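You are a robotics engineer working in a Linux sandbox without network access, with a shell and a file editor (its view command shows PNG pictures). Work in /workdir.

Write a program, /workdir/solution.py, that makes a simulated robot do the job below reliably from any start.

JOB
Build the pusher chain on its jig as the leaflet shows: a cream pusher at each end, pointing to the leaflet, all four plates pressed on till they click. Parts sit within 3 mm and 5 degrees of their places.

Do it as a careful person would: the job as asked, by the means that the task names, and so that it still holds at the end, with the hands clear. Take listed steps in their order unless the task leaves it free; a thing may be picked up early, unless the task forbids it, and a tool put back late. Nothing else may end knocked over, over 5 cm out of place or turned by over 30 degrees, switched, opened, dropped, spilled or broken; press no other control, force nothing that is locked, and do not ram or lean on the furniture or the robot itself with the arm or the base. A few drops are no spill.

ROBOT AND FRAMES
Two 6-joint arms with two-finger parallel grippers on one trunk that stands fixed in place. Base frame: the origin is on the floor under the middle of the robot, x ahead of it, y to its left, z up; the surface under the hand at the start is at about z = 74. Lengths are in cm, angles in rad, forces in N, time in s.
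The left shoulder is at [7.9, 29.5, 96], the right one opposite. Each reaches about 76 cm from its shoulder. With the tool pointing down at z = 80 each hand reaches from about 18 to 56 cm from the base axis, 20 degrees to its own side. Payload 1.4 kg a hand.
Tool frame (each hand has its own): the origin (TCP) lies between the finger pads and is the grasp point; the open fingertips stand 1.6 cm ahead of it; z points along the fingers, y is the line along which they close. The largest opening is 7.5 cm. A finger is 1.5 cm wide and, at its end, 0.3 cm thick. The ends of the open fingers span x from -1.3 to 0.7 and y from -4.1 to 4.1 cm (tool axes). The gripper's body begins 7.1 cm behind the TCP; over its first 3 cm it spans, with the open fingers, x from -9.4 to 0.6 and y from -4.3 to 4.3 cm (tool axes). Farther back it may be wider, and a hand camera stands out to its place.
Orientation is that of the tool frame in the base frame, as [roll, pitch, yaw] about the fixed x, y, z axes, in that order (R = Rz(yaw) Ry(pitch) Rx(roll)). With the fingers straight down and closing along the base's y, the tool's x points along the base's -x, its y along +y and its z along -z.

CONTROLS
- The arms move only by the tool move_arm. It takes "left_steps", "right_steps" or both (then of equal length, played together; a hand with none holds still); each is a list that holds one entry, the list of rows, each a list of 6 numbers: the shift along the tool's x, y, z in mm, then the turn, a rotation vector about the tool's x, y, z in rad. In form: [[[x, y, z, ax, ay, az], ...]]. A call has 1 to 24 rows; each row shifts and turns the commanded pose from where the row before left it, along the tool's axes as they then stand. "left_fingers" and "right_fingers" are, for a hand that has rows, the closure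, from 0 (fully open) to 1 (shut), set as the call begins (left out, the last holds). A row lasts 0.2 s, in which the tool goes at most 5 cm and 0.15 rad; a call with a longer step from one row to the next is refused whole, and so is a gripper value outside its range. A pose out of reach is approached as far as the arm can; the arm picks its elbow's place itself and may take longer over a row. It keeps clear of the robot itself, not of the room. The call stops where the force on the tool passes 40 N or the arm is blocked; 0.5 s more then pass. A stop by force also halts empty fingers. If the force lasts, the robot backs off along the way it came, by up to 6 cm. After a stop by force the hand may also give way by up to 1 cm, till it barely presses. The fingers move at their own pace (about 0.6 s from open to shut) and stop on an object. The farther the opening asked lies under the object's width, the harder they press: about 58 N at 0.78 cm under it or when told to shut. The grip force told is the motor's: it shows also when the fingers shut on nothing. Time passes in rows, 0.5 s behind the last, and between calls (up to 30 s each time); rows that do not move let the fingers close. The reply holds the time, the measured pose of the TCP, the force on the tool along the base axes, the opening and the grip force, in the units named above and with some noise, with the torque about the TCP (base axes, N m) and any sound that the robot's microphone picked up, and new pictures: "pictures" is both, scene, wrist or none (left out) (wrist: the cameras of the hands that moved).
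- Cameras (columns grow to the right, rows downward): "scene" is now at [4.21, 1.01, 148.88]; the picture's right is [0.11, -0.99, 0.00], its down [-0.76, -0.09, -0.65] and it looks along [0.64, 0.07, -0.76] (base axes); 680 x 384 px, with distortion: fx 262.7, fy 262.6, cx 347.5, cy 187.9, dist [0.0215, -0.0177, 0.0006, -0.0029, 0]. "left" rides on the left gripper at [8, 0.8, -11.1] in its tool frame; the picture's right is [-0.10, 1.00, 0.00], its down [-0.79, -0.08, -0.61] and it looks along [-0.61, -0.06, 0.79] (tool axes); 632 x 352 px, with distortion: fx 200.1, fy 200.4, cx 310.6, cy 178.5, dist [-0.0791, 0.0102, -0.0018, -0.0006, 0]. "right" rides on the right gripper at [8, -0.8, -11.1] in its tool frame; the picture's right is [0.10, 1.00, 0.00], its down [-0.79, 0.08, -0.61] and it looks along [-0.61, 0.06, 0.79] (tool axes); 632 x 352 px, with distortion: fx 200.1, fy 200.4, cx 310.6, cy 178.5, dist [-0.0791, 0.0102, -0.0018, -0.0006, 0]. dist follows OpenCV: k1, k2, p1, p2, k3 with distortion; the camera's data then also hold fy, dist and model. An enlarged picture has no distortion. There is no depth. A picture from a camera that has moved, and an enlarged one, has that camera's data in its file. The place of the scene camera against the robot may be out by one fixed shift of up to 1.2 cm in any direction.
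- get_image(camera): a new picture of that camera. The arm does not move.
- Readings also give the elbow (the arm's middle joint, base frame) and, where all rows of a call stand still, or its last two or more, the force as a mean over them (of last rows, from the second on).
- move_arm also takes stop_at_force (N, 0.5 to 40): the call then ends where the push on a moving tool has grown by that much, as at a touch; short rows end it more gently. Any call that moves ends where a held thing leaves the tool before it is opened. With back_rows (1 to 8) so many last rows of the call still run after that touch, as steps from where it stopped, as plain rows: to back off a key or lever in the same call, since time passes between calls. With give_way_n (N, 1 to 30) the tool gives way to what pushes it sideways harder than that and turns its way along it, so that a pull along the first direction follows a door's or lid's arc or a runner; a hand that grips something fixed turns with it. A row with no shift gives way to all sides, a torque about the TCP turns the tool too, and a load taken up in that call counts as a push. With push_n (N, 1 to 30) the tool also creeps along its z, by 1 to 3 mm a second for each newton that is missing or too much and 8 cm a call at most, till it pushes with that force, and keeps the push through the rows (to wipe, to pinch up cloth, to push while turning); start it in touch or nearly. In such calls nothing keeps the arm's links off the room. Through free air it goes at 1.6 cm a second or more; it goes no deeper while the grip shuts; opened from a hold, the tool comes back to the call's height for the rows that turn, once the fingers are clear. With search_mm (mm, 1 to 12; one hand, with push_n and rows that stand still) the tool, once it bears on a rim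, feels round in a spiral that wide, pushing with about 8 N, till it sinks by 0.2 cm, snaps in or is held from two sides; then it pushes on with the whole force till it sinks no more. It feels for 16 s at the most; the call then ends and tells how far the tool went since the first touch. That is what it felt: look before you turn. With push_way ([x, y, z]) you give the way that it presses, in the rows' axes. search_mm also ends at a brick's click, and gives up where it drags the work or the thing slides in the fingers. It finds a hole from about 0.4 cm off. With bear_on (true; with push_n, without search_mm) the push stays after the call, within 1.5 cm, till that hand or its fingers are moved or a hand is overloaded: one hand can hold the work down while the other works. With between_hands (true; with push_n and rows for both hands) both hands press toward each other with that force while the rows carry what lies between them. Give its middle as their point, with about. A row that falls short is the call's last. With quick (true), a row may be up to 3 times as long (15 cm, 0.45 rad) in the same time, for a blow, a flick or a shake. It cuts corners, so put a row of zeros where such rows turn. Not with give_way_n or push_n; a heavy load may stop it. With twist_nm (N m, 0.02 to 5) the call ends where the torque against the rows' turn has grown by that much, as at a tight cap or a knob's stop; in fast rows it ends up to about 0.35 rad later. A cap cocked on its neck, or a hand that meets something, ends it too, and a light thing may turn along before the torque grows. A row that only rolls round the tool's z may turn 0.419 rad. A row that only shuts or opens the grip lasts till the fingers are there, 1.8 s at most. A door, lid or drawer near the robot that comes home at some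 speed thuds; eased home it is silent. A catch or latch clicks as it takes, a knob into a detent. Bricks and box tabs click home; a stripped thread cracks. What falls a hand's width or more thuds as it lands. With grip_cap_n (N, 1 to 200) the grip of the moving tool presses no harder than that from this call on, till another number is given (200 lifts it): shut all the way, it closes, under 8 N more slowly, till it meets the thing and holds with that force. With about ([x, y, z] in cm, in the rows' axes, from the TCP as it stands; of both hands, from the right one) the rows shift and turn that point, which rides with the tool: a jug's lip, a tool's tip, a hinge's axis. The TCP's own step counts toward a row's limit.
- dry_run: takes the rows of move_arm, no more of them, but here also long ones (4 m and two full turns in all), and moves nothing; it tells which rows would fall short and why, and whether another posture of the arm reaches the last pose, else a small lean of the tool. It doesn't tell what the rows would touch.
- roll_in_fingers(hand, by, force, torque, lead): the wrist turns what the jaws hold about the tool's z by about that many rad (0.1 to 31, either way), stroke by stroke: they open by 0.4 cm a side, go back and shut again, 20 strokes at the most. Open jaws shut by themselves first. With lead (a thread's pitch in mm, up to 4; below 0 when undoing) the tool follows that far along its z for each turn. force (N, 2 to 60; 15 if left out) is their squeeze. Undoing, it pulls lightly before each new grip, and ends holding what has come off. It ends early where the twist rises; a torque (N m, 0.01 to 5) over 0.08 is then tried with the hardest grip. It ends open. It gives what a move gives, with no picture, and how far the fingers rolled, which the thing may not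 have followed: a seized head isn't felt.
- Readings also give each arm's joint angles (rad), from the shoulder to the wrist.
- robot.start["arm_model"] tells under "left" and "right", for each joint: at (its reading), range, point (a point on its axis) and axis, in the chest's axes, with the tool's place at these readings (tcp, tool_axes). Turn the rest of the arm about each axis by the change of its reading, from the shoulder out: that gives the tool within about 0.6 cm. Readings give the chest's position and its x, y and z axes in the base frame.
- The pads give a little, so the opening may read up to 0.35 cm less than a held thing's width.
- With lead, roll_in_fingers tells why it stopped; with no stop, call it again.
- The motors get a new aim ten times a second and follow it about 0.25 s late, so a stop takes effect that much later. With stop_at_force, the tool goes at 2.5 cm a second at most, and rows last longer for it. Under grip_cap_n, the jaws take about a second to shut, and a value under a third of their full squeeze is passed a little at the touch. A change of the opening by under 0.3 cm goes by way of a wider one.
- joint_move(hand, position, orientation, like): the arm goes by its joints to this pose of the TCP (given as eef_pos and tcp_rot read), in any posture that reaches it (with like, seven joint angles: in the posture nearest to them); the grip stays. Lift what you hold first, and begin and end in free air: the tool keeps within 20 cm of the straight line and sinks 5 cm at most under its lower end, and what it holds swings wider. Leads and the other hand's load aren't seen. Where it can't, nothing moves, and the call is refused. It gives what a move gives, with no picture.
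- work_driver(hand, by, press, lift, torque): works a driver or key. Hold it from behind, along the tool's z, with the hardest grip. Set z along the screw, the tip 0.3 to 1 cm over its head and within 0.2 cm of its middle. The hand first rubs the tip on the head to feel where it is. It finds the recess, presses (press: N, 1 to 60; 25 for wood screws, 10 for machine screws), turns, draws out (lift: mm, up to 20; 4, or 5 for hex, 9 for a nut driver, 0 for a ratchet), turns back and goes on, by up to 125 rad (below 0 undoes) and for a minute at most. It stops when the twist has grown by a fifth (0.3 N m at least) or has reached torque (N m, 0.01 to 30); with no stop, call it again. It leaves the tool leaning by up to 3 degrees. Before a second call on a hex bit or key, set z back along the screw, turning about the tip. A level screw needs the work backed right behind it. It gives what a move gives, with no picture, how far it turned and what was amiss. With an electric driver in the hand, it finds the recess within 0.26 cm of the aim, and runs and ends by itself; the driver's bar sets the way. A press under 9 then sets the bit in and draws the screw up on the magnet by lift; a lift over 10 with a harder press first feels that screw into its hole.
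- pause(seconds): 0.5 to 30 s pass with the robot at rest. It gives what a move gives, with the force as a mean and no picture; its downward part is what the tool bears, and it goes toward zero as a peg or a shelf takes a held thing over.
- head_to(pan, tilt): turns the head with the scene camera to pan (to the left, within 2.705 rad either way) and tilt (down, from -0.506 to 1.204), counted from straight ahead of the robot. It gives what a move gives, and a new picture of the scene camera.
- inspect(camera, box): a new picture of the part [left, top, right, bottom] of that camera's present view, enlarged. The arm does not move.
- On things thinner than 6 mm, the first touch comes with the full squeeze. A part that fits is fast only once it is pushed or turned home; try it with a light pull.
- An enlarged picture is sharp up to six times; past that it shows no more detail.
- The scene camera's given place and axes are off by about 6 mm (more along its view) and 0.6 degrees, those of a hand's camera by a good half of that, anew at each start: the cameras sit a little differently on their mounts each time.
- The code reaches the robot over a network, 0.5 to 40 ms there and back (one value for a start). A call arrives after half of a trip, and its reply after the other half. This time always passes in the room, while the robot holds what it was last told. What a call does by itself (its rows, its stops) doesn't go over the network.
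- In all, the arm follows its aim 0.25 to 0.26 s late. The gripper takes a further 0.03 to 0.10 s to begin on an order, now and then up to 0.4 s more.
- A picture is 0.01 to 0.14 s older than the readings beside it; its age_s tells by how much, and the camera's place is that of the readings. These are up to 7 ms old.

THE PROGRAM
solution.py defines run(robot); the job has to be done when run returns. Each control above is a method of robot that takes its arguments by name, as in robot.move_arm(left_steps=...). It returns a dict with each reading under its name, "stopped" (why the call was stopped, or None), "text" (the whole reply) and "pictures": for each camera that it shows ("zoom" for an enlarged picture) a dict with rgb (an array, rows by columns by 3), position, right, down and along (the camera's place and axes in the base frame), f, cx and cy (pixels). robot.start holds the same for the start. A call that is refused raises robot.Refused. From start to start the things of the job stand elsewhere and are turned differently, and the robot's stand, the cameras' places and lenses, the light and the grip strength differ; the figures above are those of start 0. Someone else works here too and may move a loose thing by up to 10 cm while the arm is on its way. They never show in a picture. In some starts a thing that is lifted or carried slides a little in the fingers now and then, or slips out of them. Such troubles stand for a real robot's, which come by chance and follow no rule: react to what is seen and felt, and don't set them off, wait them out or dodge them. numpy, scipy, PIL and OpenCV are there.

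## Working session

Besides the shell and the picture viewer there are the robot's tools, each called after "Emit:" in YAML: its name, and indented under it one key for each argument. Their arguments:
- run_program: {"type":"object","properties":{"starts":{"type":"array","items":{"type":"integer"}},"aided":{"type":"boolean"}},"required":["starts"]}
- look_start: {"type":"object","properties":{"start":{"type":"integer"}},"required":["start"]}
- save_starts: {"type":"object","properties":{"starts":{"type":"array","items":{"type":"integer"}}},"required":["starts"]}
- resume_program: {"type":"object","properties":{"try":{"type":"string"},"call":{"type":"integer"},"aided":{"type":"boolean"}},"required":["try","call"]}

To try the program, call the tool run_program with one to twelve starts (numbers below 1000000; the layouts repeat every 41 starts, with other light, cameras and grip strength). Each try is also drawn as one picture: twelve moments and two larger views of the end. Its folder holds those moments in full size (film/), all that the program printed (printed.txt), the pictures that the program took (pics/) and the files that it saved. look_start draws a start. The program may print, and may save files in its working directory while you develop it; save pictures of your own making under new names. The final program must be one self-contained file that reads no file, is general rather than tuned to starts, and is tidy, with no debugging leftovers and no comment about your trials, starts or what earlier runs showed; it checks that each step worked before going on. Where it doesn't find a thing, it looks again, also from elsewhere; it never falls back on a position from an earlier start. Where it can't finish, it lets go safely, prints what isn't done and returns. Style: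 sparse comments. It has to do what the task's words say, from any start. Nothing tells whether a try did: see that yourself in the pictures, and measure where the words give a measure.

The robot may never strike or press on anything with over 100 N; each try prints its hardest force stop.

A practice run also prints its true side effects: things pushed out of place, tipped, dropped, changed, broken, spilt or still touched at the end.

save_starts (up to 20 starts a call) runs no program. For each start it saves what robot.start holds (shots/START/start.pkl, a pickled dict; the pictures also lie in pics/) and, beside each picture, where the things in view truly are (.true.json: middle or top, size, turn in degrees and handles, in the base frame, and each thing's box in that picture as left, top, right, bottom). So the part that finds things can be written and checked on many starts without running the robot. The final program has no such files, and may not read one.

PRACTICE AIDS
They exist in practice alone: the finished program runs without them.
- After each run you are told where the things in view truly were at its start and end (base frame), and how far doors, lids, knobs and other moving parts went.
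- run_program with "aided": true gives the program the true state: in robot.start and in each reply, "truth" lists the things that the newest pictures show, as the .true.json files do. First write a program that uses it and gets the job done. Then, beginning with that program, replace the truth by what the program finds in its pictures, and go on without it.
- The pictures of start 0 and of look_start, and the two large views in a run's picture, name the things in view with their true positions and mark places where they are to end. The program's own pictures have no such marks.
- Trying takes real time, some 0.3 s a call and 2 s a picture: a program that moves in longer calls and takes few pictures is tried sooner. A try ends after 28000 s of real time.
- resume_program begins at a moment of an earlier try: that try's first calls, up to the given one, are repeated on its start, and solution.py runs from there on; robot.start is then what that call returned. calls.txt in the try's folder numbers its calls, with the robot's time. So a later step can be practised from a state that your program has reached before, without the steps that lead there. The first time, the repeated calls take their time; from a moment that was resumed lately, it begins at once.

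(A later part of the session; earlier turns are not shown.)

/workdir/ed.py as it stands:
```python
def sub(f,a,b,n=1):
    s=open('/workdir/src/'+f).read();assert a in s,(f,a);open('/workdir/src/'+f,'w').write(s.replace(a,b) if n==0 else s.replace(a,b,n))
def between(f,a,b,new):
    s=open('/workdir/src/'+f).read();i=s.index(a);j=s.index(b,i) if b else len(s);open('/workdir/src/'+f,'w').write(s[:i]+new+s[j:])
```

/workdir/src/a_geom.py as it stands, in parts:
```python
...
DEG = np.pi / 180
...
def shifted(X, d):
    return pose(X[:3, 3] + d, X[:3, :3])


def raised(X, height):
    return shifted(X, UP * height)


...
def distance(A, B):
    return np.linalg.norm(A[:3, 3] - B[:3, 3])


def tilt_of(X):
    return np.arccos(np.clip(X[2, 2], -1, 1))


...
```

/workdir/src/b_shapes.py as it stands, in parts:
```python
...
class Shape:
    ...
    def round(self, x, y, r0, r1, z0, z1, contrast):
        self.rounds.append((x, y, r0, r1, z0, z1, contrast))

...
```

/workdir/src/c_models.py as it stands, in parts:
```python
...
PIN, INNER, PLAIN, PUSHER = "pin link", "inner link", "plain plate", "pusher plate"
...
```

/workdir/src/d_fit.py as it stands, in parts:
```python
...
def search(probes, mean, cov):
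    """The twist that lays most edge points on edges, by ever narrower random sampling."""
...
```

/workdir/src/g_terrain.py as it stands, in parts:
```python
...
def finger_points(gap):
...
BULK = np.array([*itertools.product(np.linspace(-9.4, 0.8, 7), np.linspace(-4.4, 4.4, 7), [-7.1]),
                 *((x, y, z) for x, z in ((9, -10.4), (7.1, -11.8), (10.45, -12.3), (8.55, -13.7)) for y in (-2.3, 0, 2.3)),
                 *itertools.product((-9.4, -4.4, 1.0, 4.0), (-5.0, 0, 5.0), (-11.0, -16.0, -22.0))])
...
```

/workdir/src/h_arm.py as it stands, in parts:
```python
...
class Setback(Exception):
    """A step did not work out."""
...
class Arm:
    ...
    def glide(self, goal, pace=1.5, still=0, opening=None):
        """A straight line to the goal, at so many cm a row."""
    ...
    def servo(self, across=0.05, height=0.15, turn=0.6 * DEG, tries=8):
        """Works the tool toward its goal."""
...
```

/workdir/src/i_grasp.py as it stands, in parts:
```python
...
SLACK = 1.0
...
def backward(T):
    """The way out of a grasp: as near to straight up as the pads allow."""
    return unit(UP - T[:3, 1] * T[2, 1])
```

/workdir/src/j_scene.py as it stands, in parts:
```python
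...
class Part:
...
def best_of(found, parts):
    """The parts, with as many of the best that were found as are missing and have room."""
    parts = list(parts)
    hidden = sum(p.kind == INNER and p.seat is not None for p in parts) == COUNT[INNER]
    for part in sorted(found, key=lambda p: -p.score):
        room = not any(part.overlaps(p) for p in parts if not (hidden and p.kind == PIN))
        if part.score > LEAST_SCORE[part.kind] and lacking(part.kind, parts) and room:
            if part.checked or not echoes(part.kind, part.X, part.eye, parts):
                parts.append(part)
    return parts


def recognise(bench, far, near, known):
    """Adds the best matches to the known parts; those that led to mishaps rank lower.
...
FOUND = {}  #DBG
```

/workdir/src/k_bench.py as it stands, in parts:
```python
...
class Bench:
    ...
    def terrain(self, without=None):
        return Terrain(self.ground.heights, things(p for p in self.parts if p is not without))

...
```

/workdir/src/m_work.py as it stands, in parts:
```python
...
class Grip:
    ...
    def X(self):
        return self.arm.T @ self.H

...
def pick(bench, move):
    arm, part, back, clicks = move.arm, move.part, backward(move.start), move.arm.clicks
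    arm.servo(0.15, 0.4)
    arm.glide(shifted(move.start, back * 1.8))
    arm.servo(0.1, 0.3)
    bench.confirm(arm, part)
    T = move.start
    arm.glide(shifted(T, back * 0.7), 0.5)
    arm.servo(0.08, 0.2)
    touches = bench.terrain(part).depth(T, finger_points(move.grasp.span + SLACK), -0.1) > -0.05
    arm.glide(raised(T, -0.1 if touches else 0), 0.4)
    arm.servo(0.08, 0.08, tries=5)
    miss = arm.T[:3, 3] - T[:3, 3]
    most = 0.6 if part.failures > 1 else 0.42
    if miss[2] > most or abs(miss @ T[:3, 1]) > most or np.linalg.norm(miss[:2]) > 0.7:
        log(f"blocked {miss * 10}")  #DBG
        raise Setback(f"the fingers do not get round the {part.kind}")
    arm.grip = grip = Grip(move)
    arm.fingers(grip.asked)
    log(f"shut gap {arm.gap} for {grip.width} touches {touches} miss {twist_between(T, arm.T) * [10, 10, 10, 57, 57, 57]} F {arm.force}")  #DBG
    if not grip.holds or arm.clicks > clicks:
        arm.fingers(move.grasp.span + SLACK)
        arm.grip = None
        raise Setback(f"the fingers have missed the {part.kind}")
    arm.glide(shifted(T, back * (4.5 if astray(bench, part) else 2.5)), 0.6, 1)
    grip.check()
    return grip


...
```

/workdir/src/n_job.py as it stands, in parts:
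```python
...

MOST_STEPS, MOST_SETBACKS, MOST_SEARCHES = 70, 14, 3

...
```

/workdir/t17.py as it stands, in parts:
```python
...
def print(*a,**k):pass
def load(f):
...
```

View /tmp/m.png

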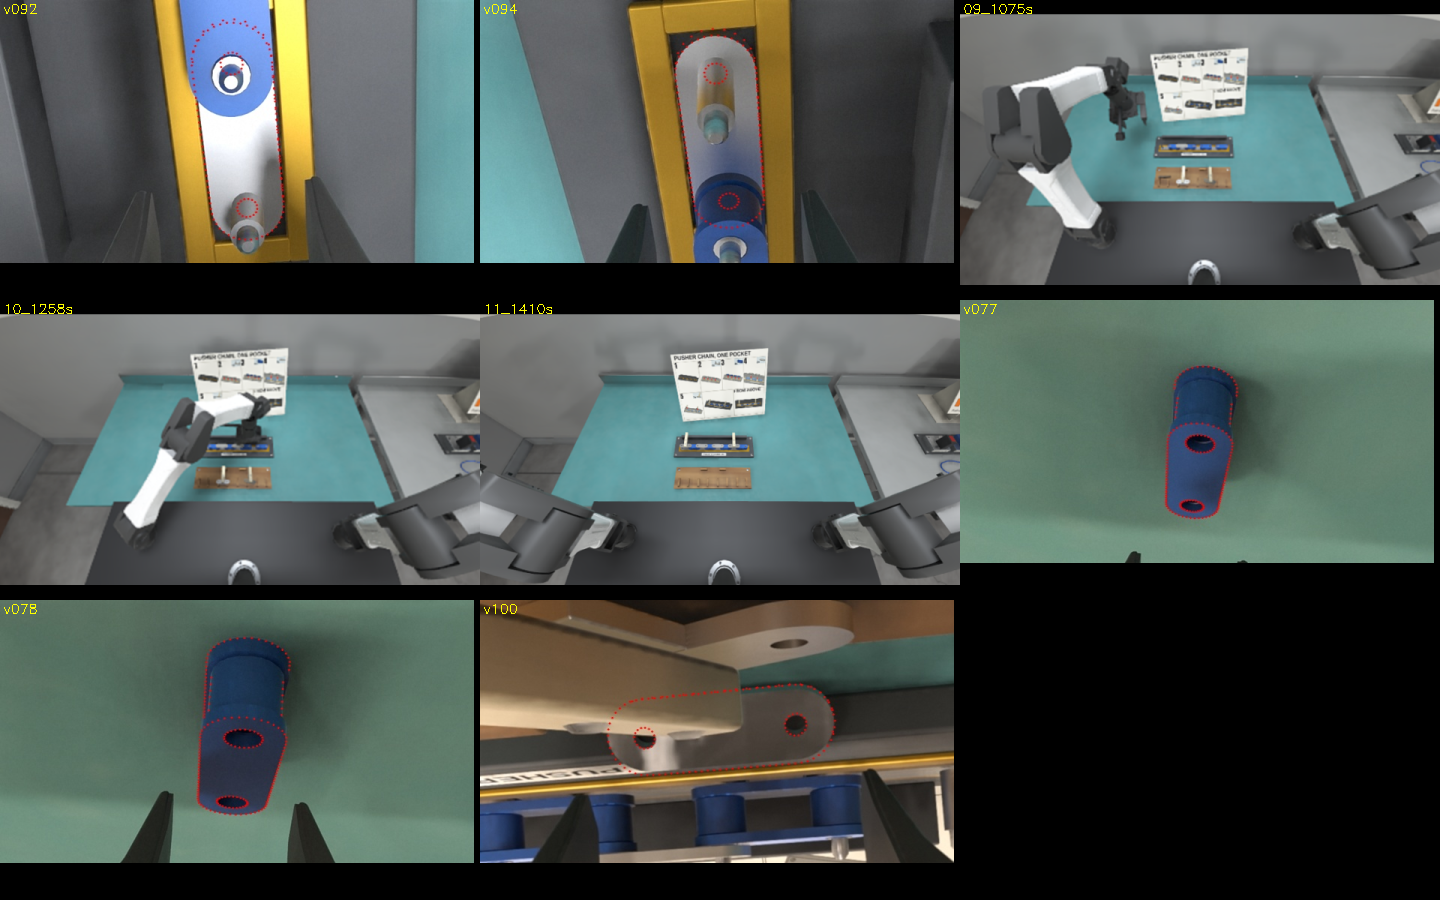

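```bash
cd /workdir && cat > /tmp/e.py <<'EOF'
from ed import *
sub('j_scene.py','''for p in parts if not (hidden and p.kind == PIN))''','''for p in parts if part.checked or not (hidden and p.kind == PIN))''')
sub('n_job.py','70, 14, 3','70, 14, 5')
sub('m_work.py','''    T = move.start
    arm.glide(shifted(T, back * 0.7), 0.5)
    arm.servo(0.08, 0.2)
    touches = bench.terrain(part).depth(T, finger_points(move.grasp.span + SLACK), -0.1) > -0.05
    arm.glide(raised(T, -0.1 if touches else 0), 0.4)
    arm.servo(0.08, 0.08, tries=5)
''','''    T, terrain = move.start, bench.terrain(part)
    depth = terrain.depth(T, finger_points(move.grasp.span + SLACK), -0.1)
    if depth > 0.8 or terrain.depth(T, BULK, 0.5) > -0.2 or backward(T) @ back < np.cos(8 * DEG) or turn(planned, T) > 10 * DEG:
        raise Setback(f"the {part.kind} does not lie as it seemed to")
    touches = depth > -0.05
    arm.glide(shifted(T, back * 0.7), 0.5)
    arm.servo(0.08, 0.2)
    arm.glide(raised(T, -0.1 if touches else 0), 0.4)
    arm.servo(0.08, 0.08, tries=5 if touches else 8)
''')
EOF
grep -h -A4 "^==" runs/02[5-7]_start*/log.txt | grep locate | python -c "
import sys,re,numpy as np
r=[]
for l in sys.stdin:
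    d=np.array(re.search(r' d \[(.*)\]',l).group(1).split(),float);r.append((np.linalg.norm(d[3:5]),abs(d[5]),np.linalg.norm(d[:3]),l.strip()[:150]))
print(len(r))
for x in sorted(r,reverse=True)[:10]:print(x[3])
print()
for x in sorted(r,key=lambda x:-x[2])[:6]:print(x[3])
"; cat src/a_geom.py
```

```text
537
[100] locate plain plate [0.68] ends 0.58 face 0.70 share 0.72 tilt 69.5 z 74.59 d [ -1.41   0.24  -0.8    1.37 -12.64   3.75]
[85] locate plain plate [0.84] ends 0.89 face 0.93 share 1.00 tilt 30.4 z 75.67 d [-1.23  0.85  1.05 -4.26 11.44 -6.  ]
[93] locate plain plate [0.82] ends 0.94 face 0.23 share 1.00 tilt 50.9 z 74.52 d [-0.24 -0.07 -0.35  0.35  5.6   0.32]
[103] locate plain plate [0.99] ends 0.97 face 1.00 share 1.00 tilt 1.0 z 73.88 d [-0.81 -0.24  0.1   0.05  4.14  0.13]
[79] locate inner link [0.79] ends 0.72 face 0.63 share 1.00 tilt 0.1 z 74.01 d [-0.6  -0.1   0.6   2.62  0.67 -0.18]
[94] locate plain plate [0.96] ends 0.96 face 1.00 share 1.00 tilt 1.0 z 74.04 d [-0.58 -0.02  0.22  1.98  1.77 -0.21]
[86] locate plain plate [0.99] ends 0.99 face 0.67 share 1.00 tilt 0.9 z 74.02 d [-0.32  0.39 -0.8  -0.75 -1.87 -0.12]
[48] locate inner link [0.84] ends 0.89 face 0.93 share 1.00 tilt 0.8 z 73.96 d [-0.47  0.67 -0.57  1.52 -1.28 -0.13]
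[104] locate plain plate [0.91] ends 0.88 face 1.00 share 1.00 tilt 13.8 z 74.74 d [-1.72  0.94  0.09  1.9   0.17  0.33]
[84] locate plain plate [0.93] ends 0.95 face 0.97 share 1.00 tilt 14.5 z 75.29 d [-0.31 -0.67  0.57  0.4  -1.56 -0.36]

[90] locate plain plate [0.09] ends 0.15 face 0.00 share 1.00 tilt 0.2 z 74.74 d [ 1.45  2.58  6.69  0.85 -0.57 -0.44]
[62] locate inner link [0.73] ends 0.77 face 0.62 share 1.00 tilt 1.2 z 74.14 d [-0.15 -4.85  0.85 -0.72  1.14 -0.17]
[84] locate plain plate [0.97] ends 0.94 face 1.00 share 1.00 tilt 9.8 z 74.59 d [-0.31  3.71  1.57  0.77  0.11 -0.08]
[89] locate plain plate [0.12] ends 0.18 face 0.00 share 1.00 tilt 1.3 z 74.39 d [-0.83  0.12  3.27  1.08  0.73  0.29]
[6] locate inner link [0.16] ends 0.30 face 0.00 share 0.35 tilt 0.4 z 74.36 d [-1.96  0.89  2.37  0.55  0.29  0.12]
[2] locate inner link [0.68] ends 0.81 face 1.00 share 1.00 tilt 0.4 z 74.09 d [-2.79  0.25  0.68  0.45  0.72  0.17]
"""Builds the pusher chain on its jig. Lengths are in cm, angles in rad."""
import contextlib
import copy
import functools
import itertools

import cv2
import numpy as np
from scipy.spatial import ConvexHull
from scipy.spatial.transform import Rotation

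DEG = np.pi / 180
TABLE = 74.0
UP = np.array([0.0, 0.0, 1.0])
RNG = np.random.default_rng(0)


# ---------------------------------------------------------------- geometry

def rx(a):
    c, s = np.cos(a), np.sin(a)
    return np.array([[1, 0, 0], [0, c, -s], [0, s, c]])


def ry(a):
    c, s = np.cos(a), np.sin(a)
    return np.array([[c, 0, s], [0, 1, 0], [-s, 0, c]])


def rz(a):
    c, s = np.cos(a), np.sin(a)
    return np.array([[c, -s, 0], [s, c, 0], [0, 0, 1]])


def rot(vector):
    return cv2.Rodrigues(np.array(vector, float))[0]


def rotvec(R):
    return Rotation.from_matrix(R).as_rotvec()


def pose(p=(0, 0, 0), R=np.eye(3)):
    X = np.eye(4)
    X[:3, :3], X[:3, 3] = R, p
    return X


def inv(X):
    return pose(-X[:3, :3].T @ X[:3, 3], X[:3, :3].T)


def apply(X, points):
    return np.asarray(points, float) @ X[:3, :3].T + X[:3, 3]


def unit(v):
    v = np.asarray(v, float)
    return v / np.maximum(np.linalg.norm(v, axis=-1, keepdims=True), 1e-9)


def shifted(X, d):
    return pose(X[:3, 3] + d, X[:3, :3])


def raised(X, height):
    return shifted(X, UP * height)


def moved(X, twist, pivot=None):
    """X shifted by twist[:3] and turned by twist[3:] about the pivot, in world axes."""
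    pivot = X[:3, 3] if pivot is None else pivot
    R = rot(twist[3:])
    return pose(pivot + twist[:3] + R @ (X[:3, 3] - pivot), R @ X[:3, :3])


def twist_between(A, B, pivot=None):
    pivot = A[:3, 3] if pivot is None else pivot
    D = B @ inv(A)
    return np.r_[apply(D, pivot) - pivot, rotvec(D[:3, :3])]


def distance(A, B):
    return np.linalg.norm(A[:3, 3] - B[:3, 3])


def tilt_of(X):
    return np.arccos(np.clip(X[2, 2], -1, 1))


def tipped(X):
    return tilt_of(X) > 68 * DEG


def yaw_of(X):
    return np.arctan2(X[1, 0], X[0, 0])


def spread(xy, z, tilt, yaw):
    return np.diag(np.square([xy, xy, z, tilt * DEG, tilt * DEG, yaw * DEG]))
```

```bash
cd /workdir && python - <<'EOF'
s=open('/tmp/e.py').read()
s=s.replace(" or backward(T) @ back < np.cos(8 * DEG) or turn(planned, T) > 10 * DEG","").replace('f"the {part.kind} does not lie as it seemed to"','f"the hand has no room for the {part.kind} as it lies"')
open('/tmp/e.py','w').write(s)
EOF
PYTHONPATH=. python /tmp/e.py; sed -n '/^def pick/,/^def set_down/p' src/m_work.py; grep -h -B1 -A6 "^==" runs/02[5-7]_start*/log.txt | grep -E "locate" | grep -v "share 0.[0-4]" | python -c "
import sys,re,numpy as np
z=[(float(re.search(r' z ([0-9.]+)',l).group(1)),l.strip()[:100]) for l in sys.stdin]
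print(*sorted(z)[:6],sep='\n')"; (timeout 560 python t19.py 0 plates & timeout 560 python t19.py 1 plates; wait) 2>&1 | tail -30
```

```text
def pick(bench, move):
    arm, part, back, clicks = move.arm, move.part, backward(move.start), move.arm.clicks
    arm.servo(0.15, 0.4)
    arm.glide(shifted(move.start, back * 1.8))
    arm.servo(0.1, 0.3)
    bench.confirm(arm, part)
    T, terrain = move.start, bench.terrain(part)
    depth = terrain.depth(T, finger_points(move.grasp.span + SLACK), -0.1)
    if depth > 0.8 or terrain.depth(T, BULK, 0.5) > -0.2:
        raise Setback(f"the hand has no room for the {part.kind} as it lies")
    touches = depth > -0.05
    arm.glide(shifted(T, back * 0.7), 0.5)
    arm.servo(0.08, 0.2)
    arm.glide(raised(T, -0.1 if touches else 0), 0.4)
    arm.servo(0.08, 0.08, tries=5 if touches else 8)
    miss = arm.T[:3, 3] - T[:3, 3]
    most = 0.6 if part.failures > 1 else 0.42
    if miss[2] > most or abs(miss @ T[:3, 1]) > most or np.linalg.norm(miss[:2]) > 0.7:
        log(f"blocked {miss * 10}")  #DBG
        raise Setback(f"the fingers do not get round the {part.kind}")
    arm.grip = grip = Grip(move)
    arm.fingers(grip.asked)
    log(f"shut gap {arm.gap} for {grip.width} touches {touches} miss {twist_between(T, arm.T) * [10, 10, 10, 57, 57, 57]} F {arm.force}")  #DBG
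    if not grip.holds or arm.clicks > clicks:
        arm.fingers(move.grasp.span + SLACK)
        arm.grip = None
        raise Setback(f"the fingers have missed the {part.kind}")
    arm.glide(shifted(T, back * (4.5 if astray(bench, part) else 2.5)), 0.6, 1)
    grip.check()
    return grip


def set_down(bench, grip, X):
(73.65, '[3] locate inner link [0.74] ends 0.68 face 1.00 share 1.00 tilt 3.1 z 73.65 d [ 4.21 -4.   -4.41 -0')
(73.66, '[2] locate inner link [0.74] ends 0.67 face 1.00 share 0.99 tilt 3.1 z 73.66 d [ 3.46 -3.9  -3.78 -0')
(73.66, '[8] locate pin link [0.85] ends 0.80 face 1.00 share 1.00 tilt 0.4 z 73.66 d [-3.    0.75 -3.89 -0.3')
(73.67, '[7] locate pin link [0.82] ends 0.76 face 1.00 share 1.00 tilt 0.9 z 73.67 d [-2.32  0.25 -3.4   0.1')
(73.74, '[3] locate pin link [0.79] ends 0.76 face 1.00 share 1.00 tilt 0.6 z 73.74 d [-0.11  1.04 -2.49  0.2')
(73.76, '[73] locate inner link [0.82] ends 0.88 face 0.63 share 1.00 tilt 0.5 z 73.76 d [-0.2  -0.3  -0.75 -')
022_start10/drop2 pla 12 9s ghost 0.58
022_start10/drop1 pla 12 14s ok(tilt 52 0.94) ghost 0.58
022_start10/drop4 pus 12 18s ghost 0.44
022_start10/drop3 pla 12 16s ghost 0.55
022_start15/drop1 pla 12 16s ghost 0.56
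022_start10/drop5 pus 12 18s ok(tilt 12 0.83) ghost 0.44
022_start15/drop3 pla 12 13s ok(tilt 10 0.85) ghost 0.55
022_start15/drop2 pla 12 12s ok(tilt 16 0.95) ghost 0.57
022_start16/drop2 pla 12 13s ok(tilt 166 0.98) ok(tilt 25 0.97) ghost 0.57
022_start16/drop1 pla 12 11s ok(tilt 25 0.97) ghost 0.63
022_start16/drop3 pla 12 14s MISS(tilt 0 0.00) ok(tilt 25 0.97) FALSE(0.70 tilt 59 off 0.1) ghost 0.48
022_start16/drop4 pus 12 17s ok(tilt 24 0.93) ghost 0.46
022_start8/drop1 pla 12 14s ghost 0.50
022_start16/drop5 pus 12 18s ghost 0.46
022_start8/drop2 pla 12 14s ghost 0.60
022_start8/drop3 pus 12 20s ghost 0.46
024_start10/drop5 pla 12 14s ok(tilt 52 0.84) ghost 0.61
024_start10/drop6 pus 12 15s ok(tilt 11 0.92) ghost 0.45
```

```bash
cd /workdir && cat > /tmp/t.py <<'EOF'
exec(open('/workdir/t17.py').read().split("if __name__")[0])
d,b,tiles=load('runs/022_start16/drop3.pkl');kind=d['kind']
_p([ (t['centre'],t['yaw'],t['tilt']) for t in d['truth'] if t['name']==kind],b.jig[:3,3],d['seated'],[ (t[0].hand,np.round(t[1])) for t in tiles][-1])
known=b.parts+[Part(k,X,None) for k,X in d['parts'] if k!=kind and not any(distance(X,p.X)<.01 for p in b.parts)]
for r in range(2):
    parts=recognise(b,[t for t in tiles if not t[0].hand],[t for t in tiles if t[0].hand],known)
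    for p in sorted(FOUND[kind],key=lambda p:-p.score)[:7]:_p(p.X[:3,3],round(tilt_of(p.X)/DEG),round(p.score,2),p.checked,p in parts,p.twin is not None and round(tilt_of(p.twin)/DEG))
EOF
python /tmp/t.py
```

```text
[([44.2, 11.7, 75.4], -94.0, 0), ([37.1, -11.4, 74.6], -6.0, 25)] [47.096  7.657 74.   ] [('pin link', -10.8), ('pin link', -3.6), ('pin link', 3.6), ('pin link', 10.8), ('inner link', -7.200000000000001), ('inner link', 14.4), ('inner link', 0.0), ('inner link', 7.2)] (False, array([ 52.,  73., -22.,  34.]))
[ 36.695 -10.581  74.483] 26 0.97 False True 63
[27.553 -0.533 75.119] 10 0.92 False False 28
[44.051 12.388 75.106] 1 0.87 True True False
[43.394 12.518 75.985] 18 0.69 False False 59
[27.658 -0.387 77.141] 34 0.65 False False False
[26.326 -0.684 75.714] 32 0.61 False False False
[38.856 24.61  74.665] 34 0.57 False False False
[ 36.695 -10.581  74.483] 26 0.97 False True 63
[27.553 -0.533 75.119] 10 0.92 False False 28
[44.051 12.388 75.106] 1 0.87 True True False
[43.392 12.517 75.989] 18 0.7 False False 59
[27.658 -0.387 77.141] 34 0.66 False False False
[26.336 -0.676 75.8  ] 34 0.63 False False False
[38.858 24.61  74.666] 34 0.57 False False False
```

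```bash
cd /workdir && cp -r src bak/src_c11b && python build.py final && python lint.py && cat build.py lint.py && grep -n -i -E "log\(|DBG|FOUND|\.dbg|self\.force|report_parts|state\(" solution.py; python -m pyflakes solution.py 2>&1 | head
```

```text
2113 lines
long []
prints ['print("Setback:", setback)', 'print("Not done: " + ", ".join(missing) if missing else "The chain is built, and']
"""build.py final | build.py exp.py [more.py]: concatenates src/*.py (+ experiment files) into solution.py"""
import sys,glob
out=''.join(open(f).read() for f in sorted(glob.glob('/workdir/src/*.py')))
if sys.argv[1:]==['final']:
    out=''.join(l for l in out.splitlines(True) if '#DBG' not in l)
else:
    out+='\nimport pickle,time\nnp.set_printoptions(precision=3,suppress=True,linewidth=220)\n'+''.join('\n'+open(f).read() for f in sys.argv[1:])
open('/workdir/solution.py','w').write(out);compile(out,'solution.py','exec');print(len(out.splitlines()),'lines')
import ast,re,collections
src=open('/workdir/solution.py').read();t=ast.parse(src)
uses=collections.Counter()
for n in ast.walk(t):
    if isinstance(n,ast.Name) and isinstance(n.ctx,ast.Load):uses[n.id]+=1
    if isinstance(n,ast.Attribute) and isinstance(n.ctx,ast.Load):uses[n.attr]+=1
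    if isinstance(n,ast.Constant) and isinstance(n.value,str):uses[n.value]+=1
for n in ast.walk(t):
    if isinstance(n,(ast.FunctionDef,ast.ClassDef)) and not uses[n.name] and not n.name.startswith('__'):print('unused def',n.name,n.lineno)
    if isinstance(n,ast.Attribute) and isinstance(n.ctx,ast.Store) and not uses[n.attr]:print('unused attr',n.attr,n.lineno)
    if isinstance(n,(ast.Import,ast.ImportFrom)):
        for a in n.names:
            if not uses[a.asname or a.name]:print('unused import',a.name)
    if isinstance(n,ast.FunctionDef):
        loads={m.id for m in ast.walk(n) if isinstance(m,ast.Name) and isinstance(m.ctx,ast.Load)}
        for m in ast.walk(n):
            if isinstance(m,ast.Name) and isinstance(m.ctx,ast.Store) and m.id not in loads and m.id!='_':print('unused local',n.name,m.id,m.lineno)
        for a in n.args.args:
            if a.arg not in loads and a.arg!='self':print('unused arg',n.name,a.arg)
for n in t.body:
    if isinstance(n,ast.Assign):
        for m in ast.walk(n):
            if isinstance(m,ast.Name) and isinstance(m.ctx,ast.Store) and not uses[m.id]:print('unused const',m.id)
import builtins
defs={n.name for n in ast.walk(t) if isinstance(n,(ast.FunctionDef,ast.ClassDef))}|{n.id for n in ast.walk(t) if isinstance(n,ast.Name) and not isinstance(n.ctx,ast.Load)}|{n.arg for n in ast.walk(t) if isinstance(n,ast.arg)}|{a.asname or a.name for n in ast.walk(t) if isinstance(n,(ast.Import,ast.ImportFrom)) for a in n.names}|{n.name for n in ast.walk(t) if isinstance(n,ast.ExceptHandler)}|set(dir(builtins))
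for n in ast.walk(t):
    if isinstance(n,ast.Name) and n.id not in defs:print('UNDEFINED',n.id,n.lineno)
for m in re.finditer(r'\n{4,}',src):print('blank',src[:m.start()].count('\n'))
print('long',[(i+1,len(l)) for i,l in enumerate(src.splitlines()) if len(l)>132])
print('prints',[l.strip()[:80] for l in src.splitlines() if 'print(' in l or 'log(' in l.replace('np.log(','')])
610:def best_fit(tries, good, *args, worth=lambda found: found.score, **options):
734:        found = best_fit(4, least + 0.2, shape, X, [view], cov, others, pivot, rounds=3)
735:        miss = twist_between(X, found.X, pivot)
736:        if found.score < least or found.count < 40 or miss @ np.linalg.solve(cov, miss) > 40:
738:        soften = np.linalg.inv(np.eye(6) + found.info @ noise)
739:        self.cov = np.linalg.inv(np.linalg.inv(self.cov) + A.T @ soften @ found.info @ A)
740:        self.values = self.values - self.cov @ A.T @ soften @ (found.info + np.linalg.inv(cov)) @ miss
1060:    found = []
1065:            found.append(Grasp(G, width, risk + lean, point, skew))
1066:    return found
1072:    lying, found = ON_ITS_SIDE[kind], []
1085:            found.append(Grasp(G, width, cost, rest=shifted(rest, -np.r_[apply(rest, MIDDLE[kind])[:2], lowest])))
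1086:    return found
1092:    top, found = {INNER: INNER_TOP, PUSHER: BAR_TOP}.get(kind, PLATE), []
1099:            found.append(Grasp(G, 0.0, (pitch ** 2 + roll ** 2) / 45 ** 2))
1100:    return found
1248:    return (right & (tipped(X) | (np.abs(np.log(light / np.median(light))) < 0.25))).mean()
1251:def likeness(view, kind, found, others, lenience):
1253:    if lenience > 0.5 and min(found.score, found.ends) > 0.8:
1254:        return found.score
1255:    face = face_share(view, kind, found.X, others) + lenience * (0.35 if kind == PLAIN else 1)
1256:    return found.score * min(face, 1) * min(found.ends + (lenience if tipped(found.X) else 0.6), 1)
1288:        found = fit(shape, rest(kind, X, eye, terrain), [view], spread(0.25, 0.3, lean, 4), () if tumbled else others)
1289:        if found.share > 0.5 and (tumbled or unit(eye - found.X[:3, 3]) @ found.X[:3, 2] > 0.25):
1290:            score = likeness(view, kind, found, others, 0.3) * min(found.share + 0.2, 1)
1291:            part = Part(kind, rest(kind, found.X, eye, terrain), spread(0.6, 0.4, max(lean, 2), 4), score, eye)
1292:            if kind == PLAIN and tilt_of(mirrored(found.X, eye)) < 65 * DEG:
1293:                part.twin = rest(kind, mirrored(found.X, eye), eye, terrain)
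1313:def best_of(found, parts):
1314:    """The parts, with as many of the best that were found as are missing and have room."""
1317:    for part in sorted(found, key=lambda p: -p.score):
1335:        found = [p for tile in far for p in candidates(bench, *tile, kind, False, terrain, others)]
1336:        if near and (mishaps or lacking(kind, best_of(found, parts))):
1337:            guesses = [p for p in found if within(near[0][1], p.X)]
1342:            found += cross_checked(guesses, [view for view, _, _ in near], parts, bench.jig)
1343:        for part in found:
1346:        parts = best_of(found, parts)
1435:            found = best_fit(3, 0.7, FIXTURE, rough.X, [close], spread(0.4, 0.6, 0.6, 0.6))
1436:            if found.score > 0.5:
1437:                self.jig, self.rise = pose([*found.X[:2, 3], TABLE], rz(yaw_of(found.X))), TABLE - found.X[2, 3]
1438:                self.white = white_of([close], found.X)
1538:        found = max(fits, key=lambda f: likeness(view, part.kind, f, others, 0.8) * min(f.share + 0.5, 1))
1540:        if likeness(view, part.kind, found, others, 0.8) < least or found.share < 0.25:
1541:            return part.checked and found.share < 0.45
1542:        there, seated = Part(part.kind, found.X, checked=True), [p for p in self.parts if p.seat]
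1543:        if echoes(part.kind, found.X, view.X[:3, 3], seated) or any(there.overlaps(p) for p in seated if p.kind == PIN):
1545:        part.cov = np.linalg.inv(np.linalg.inv(part.cov) + found.info / 25) + spread(0.13, 0.13, 0.5, 0.5)
1546:        part.X, part.twin, part.checked = found.X, None, True
1761:        def worth(found):
1762:            jump = twist_between(self.H, inv(arm.T) @ found.X, np.zeros(3)) / self.slack
1763:            edge_on = part.kind in (PLAIN, PUSHER) and unit(view.X[:3, 3] - found.X[:3, 3]) @ found.X[:3, 2] < 0.1
1764:            return found.score - 0.005 * jump @ jump - edge_on
1766:        found, R, tcp = Fit(X), np.kron(np.eye(2), arm.T[:3, :3]), arm.T[:3, 3]
1768:            if worth(found) < 0.7:
1770:                found = again if worth(again) > worth(found) + 0.02 else found
1771:        if found.score < (0.3 if part.lying else 0.5):
1773:        self.H = inv(arm.T) @ found.X
1880:    found = best_fit(3, 0.65, shape, jig, [view], slack, others, pivot)
1881:    if found.score < 0.35:
1883:    return found.X
1951:    found = best_fit(3, 0.75, part.shape, part.X, [view], slack, others, part.middle, rounds=3)
1952:    if found.score < 0.35:
1954:    part.X = found.X
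1955:    return found.score, jig
2040:    raise Setback(f"no {kind} is to be found within reach")
python3.13: No module named pyflakes
```

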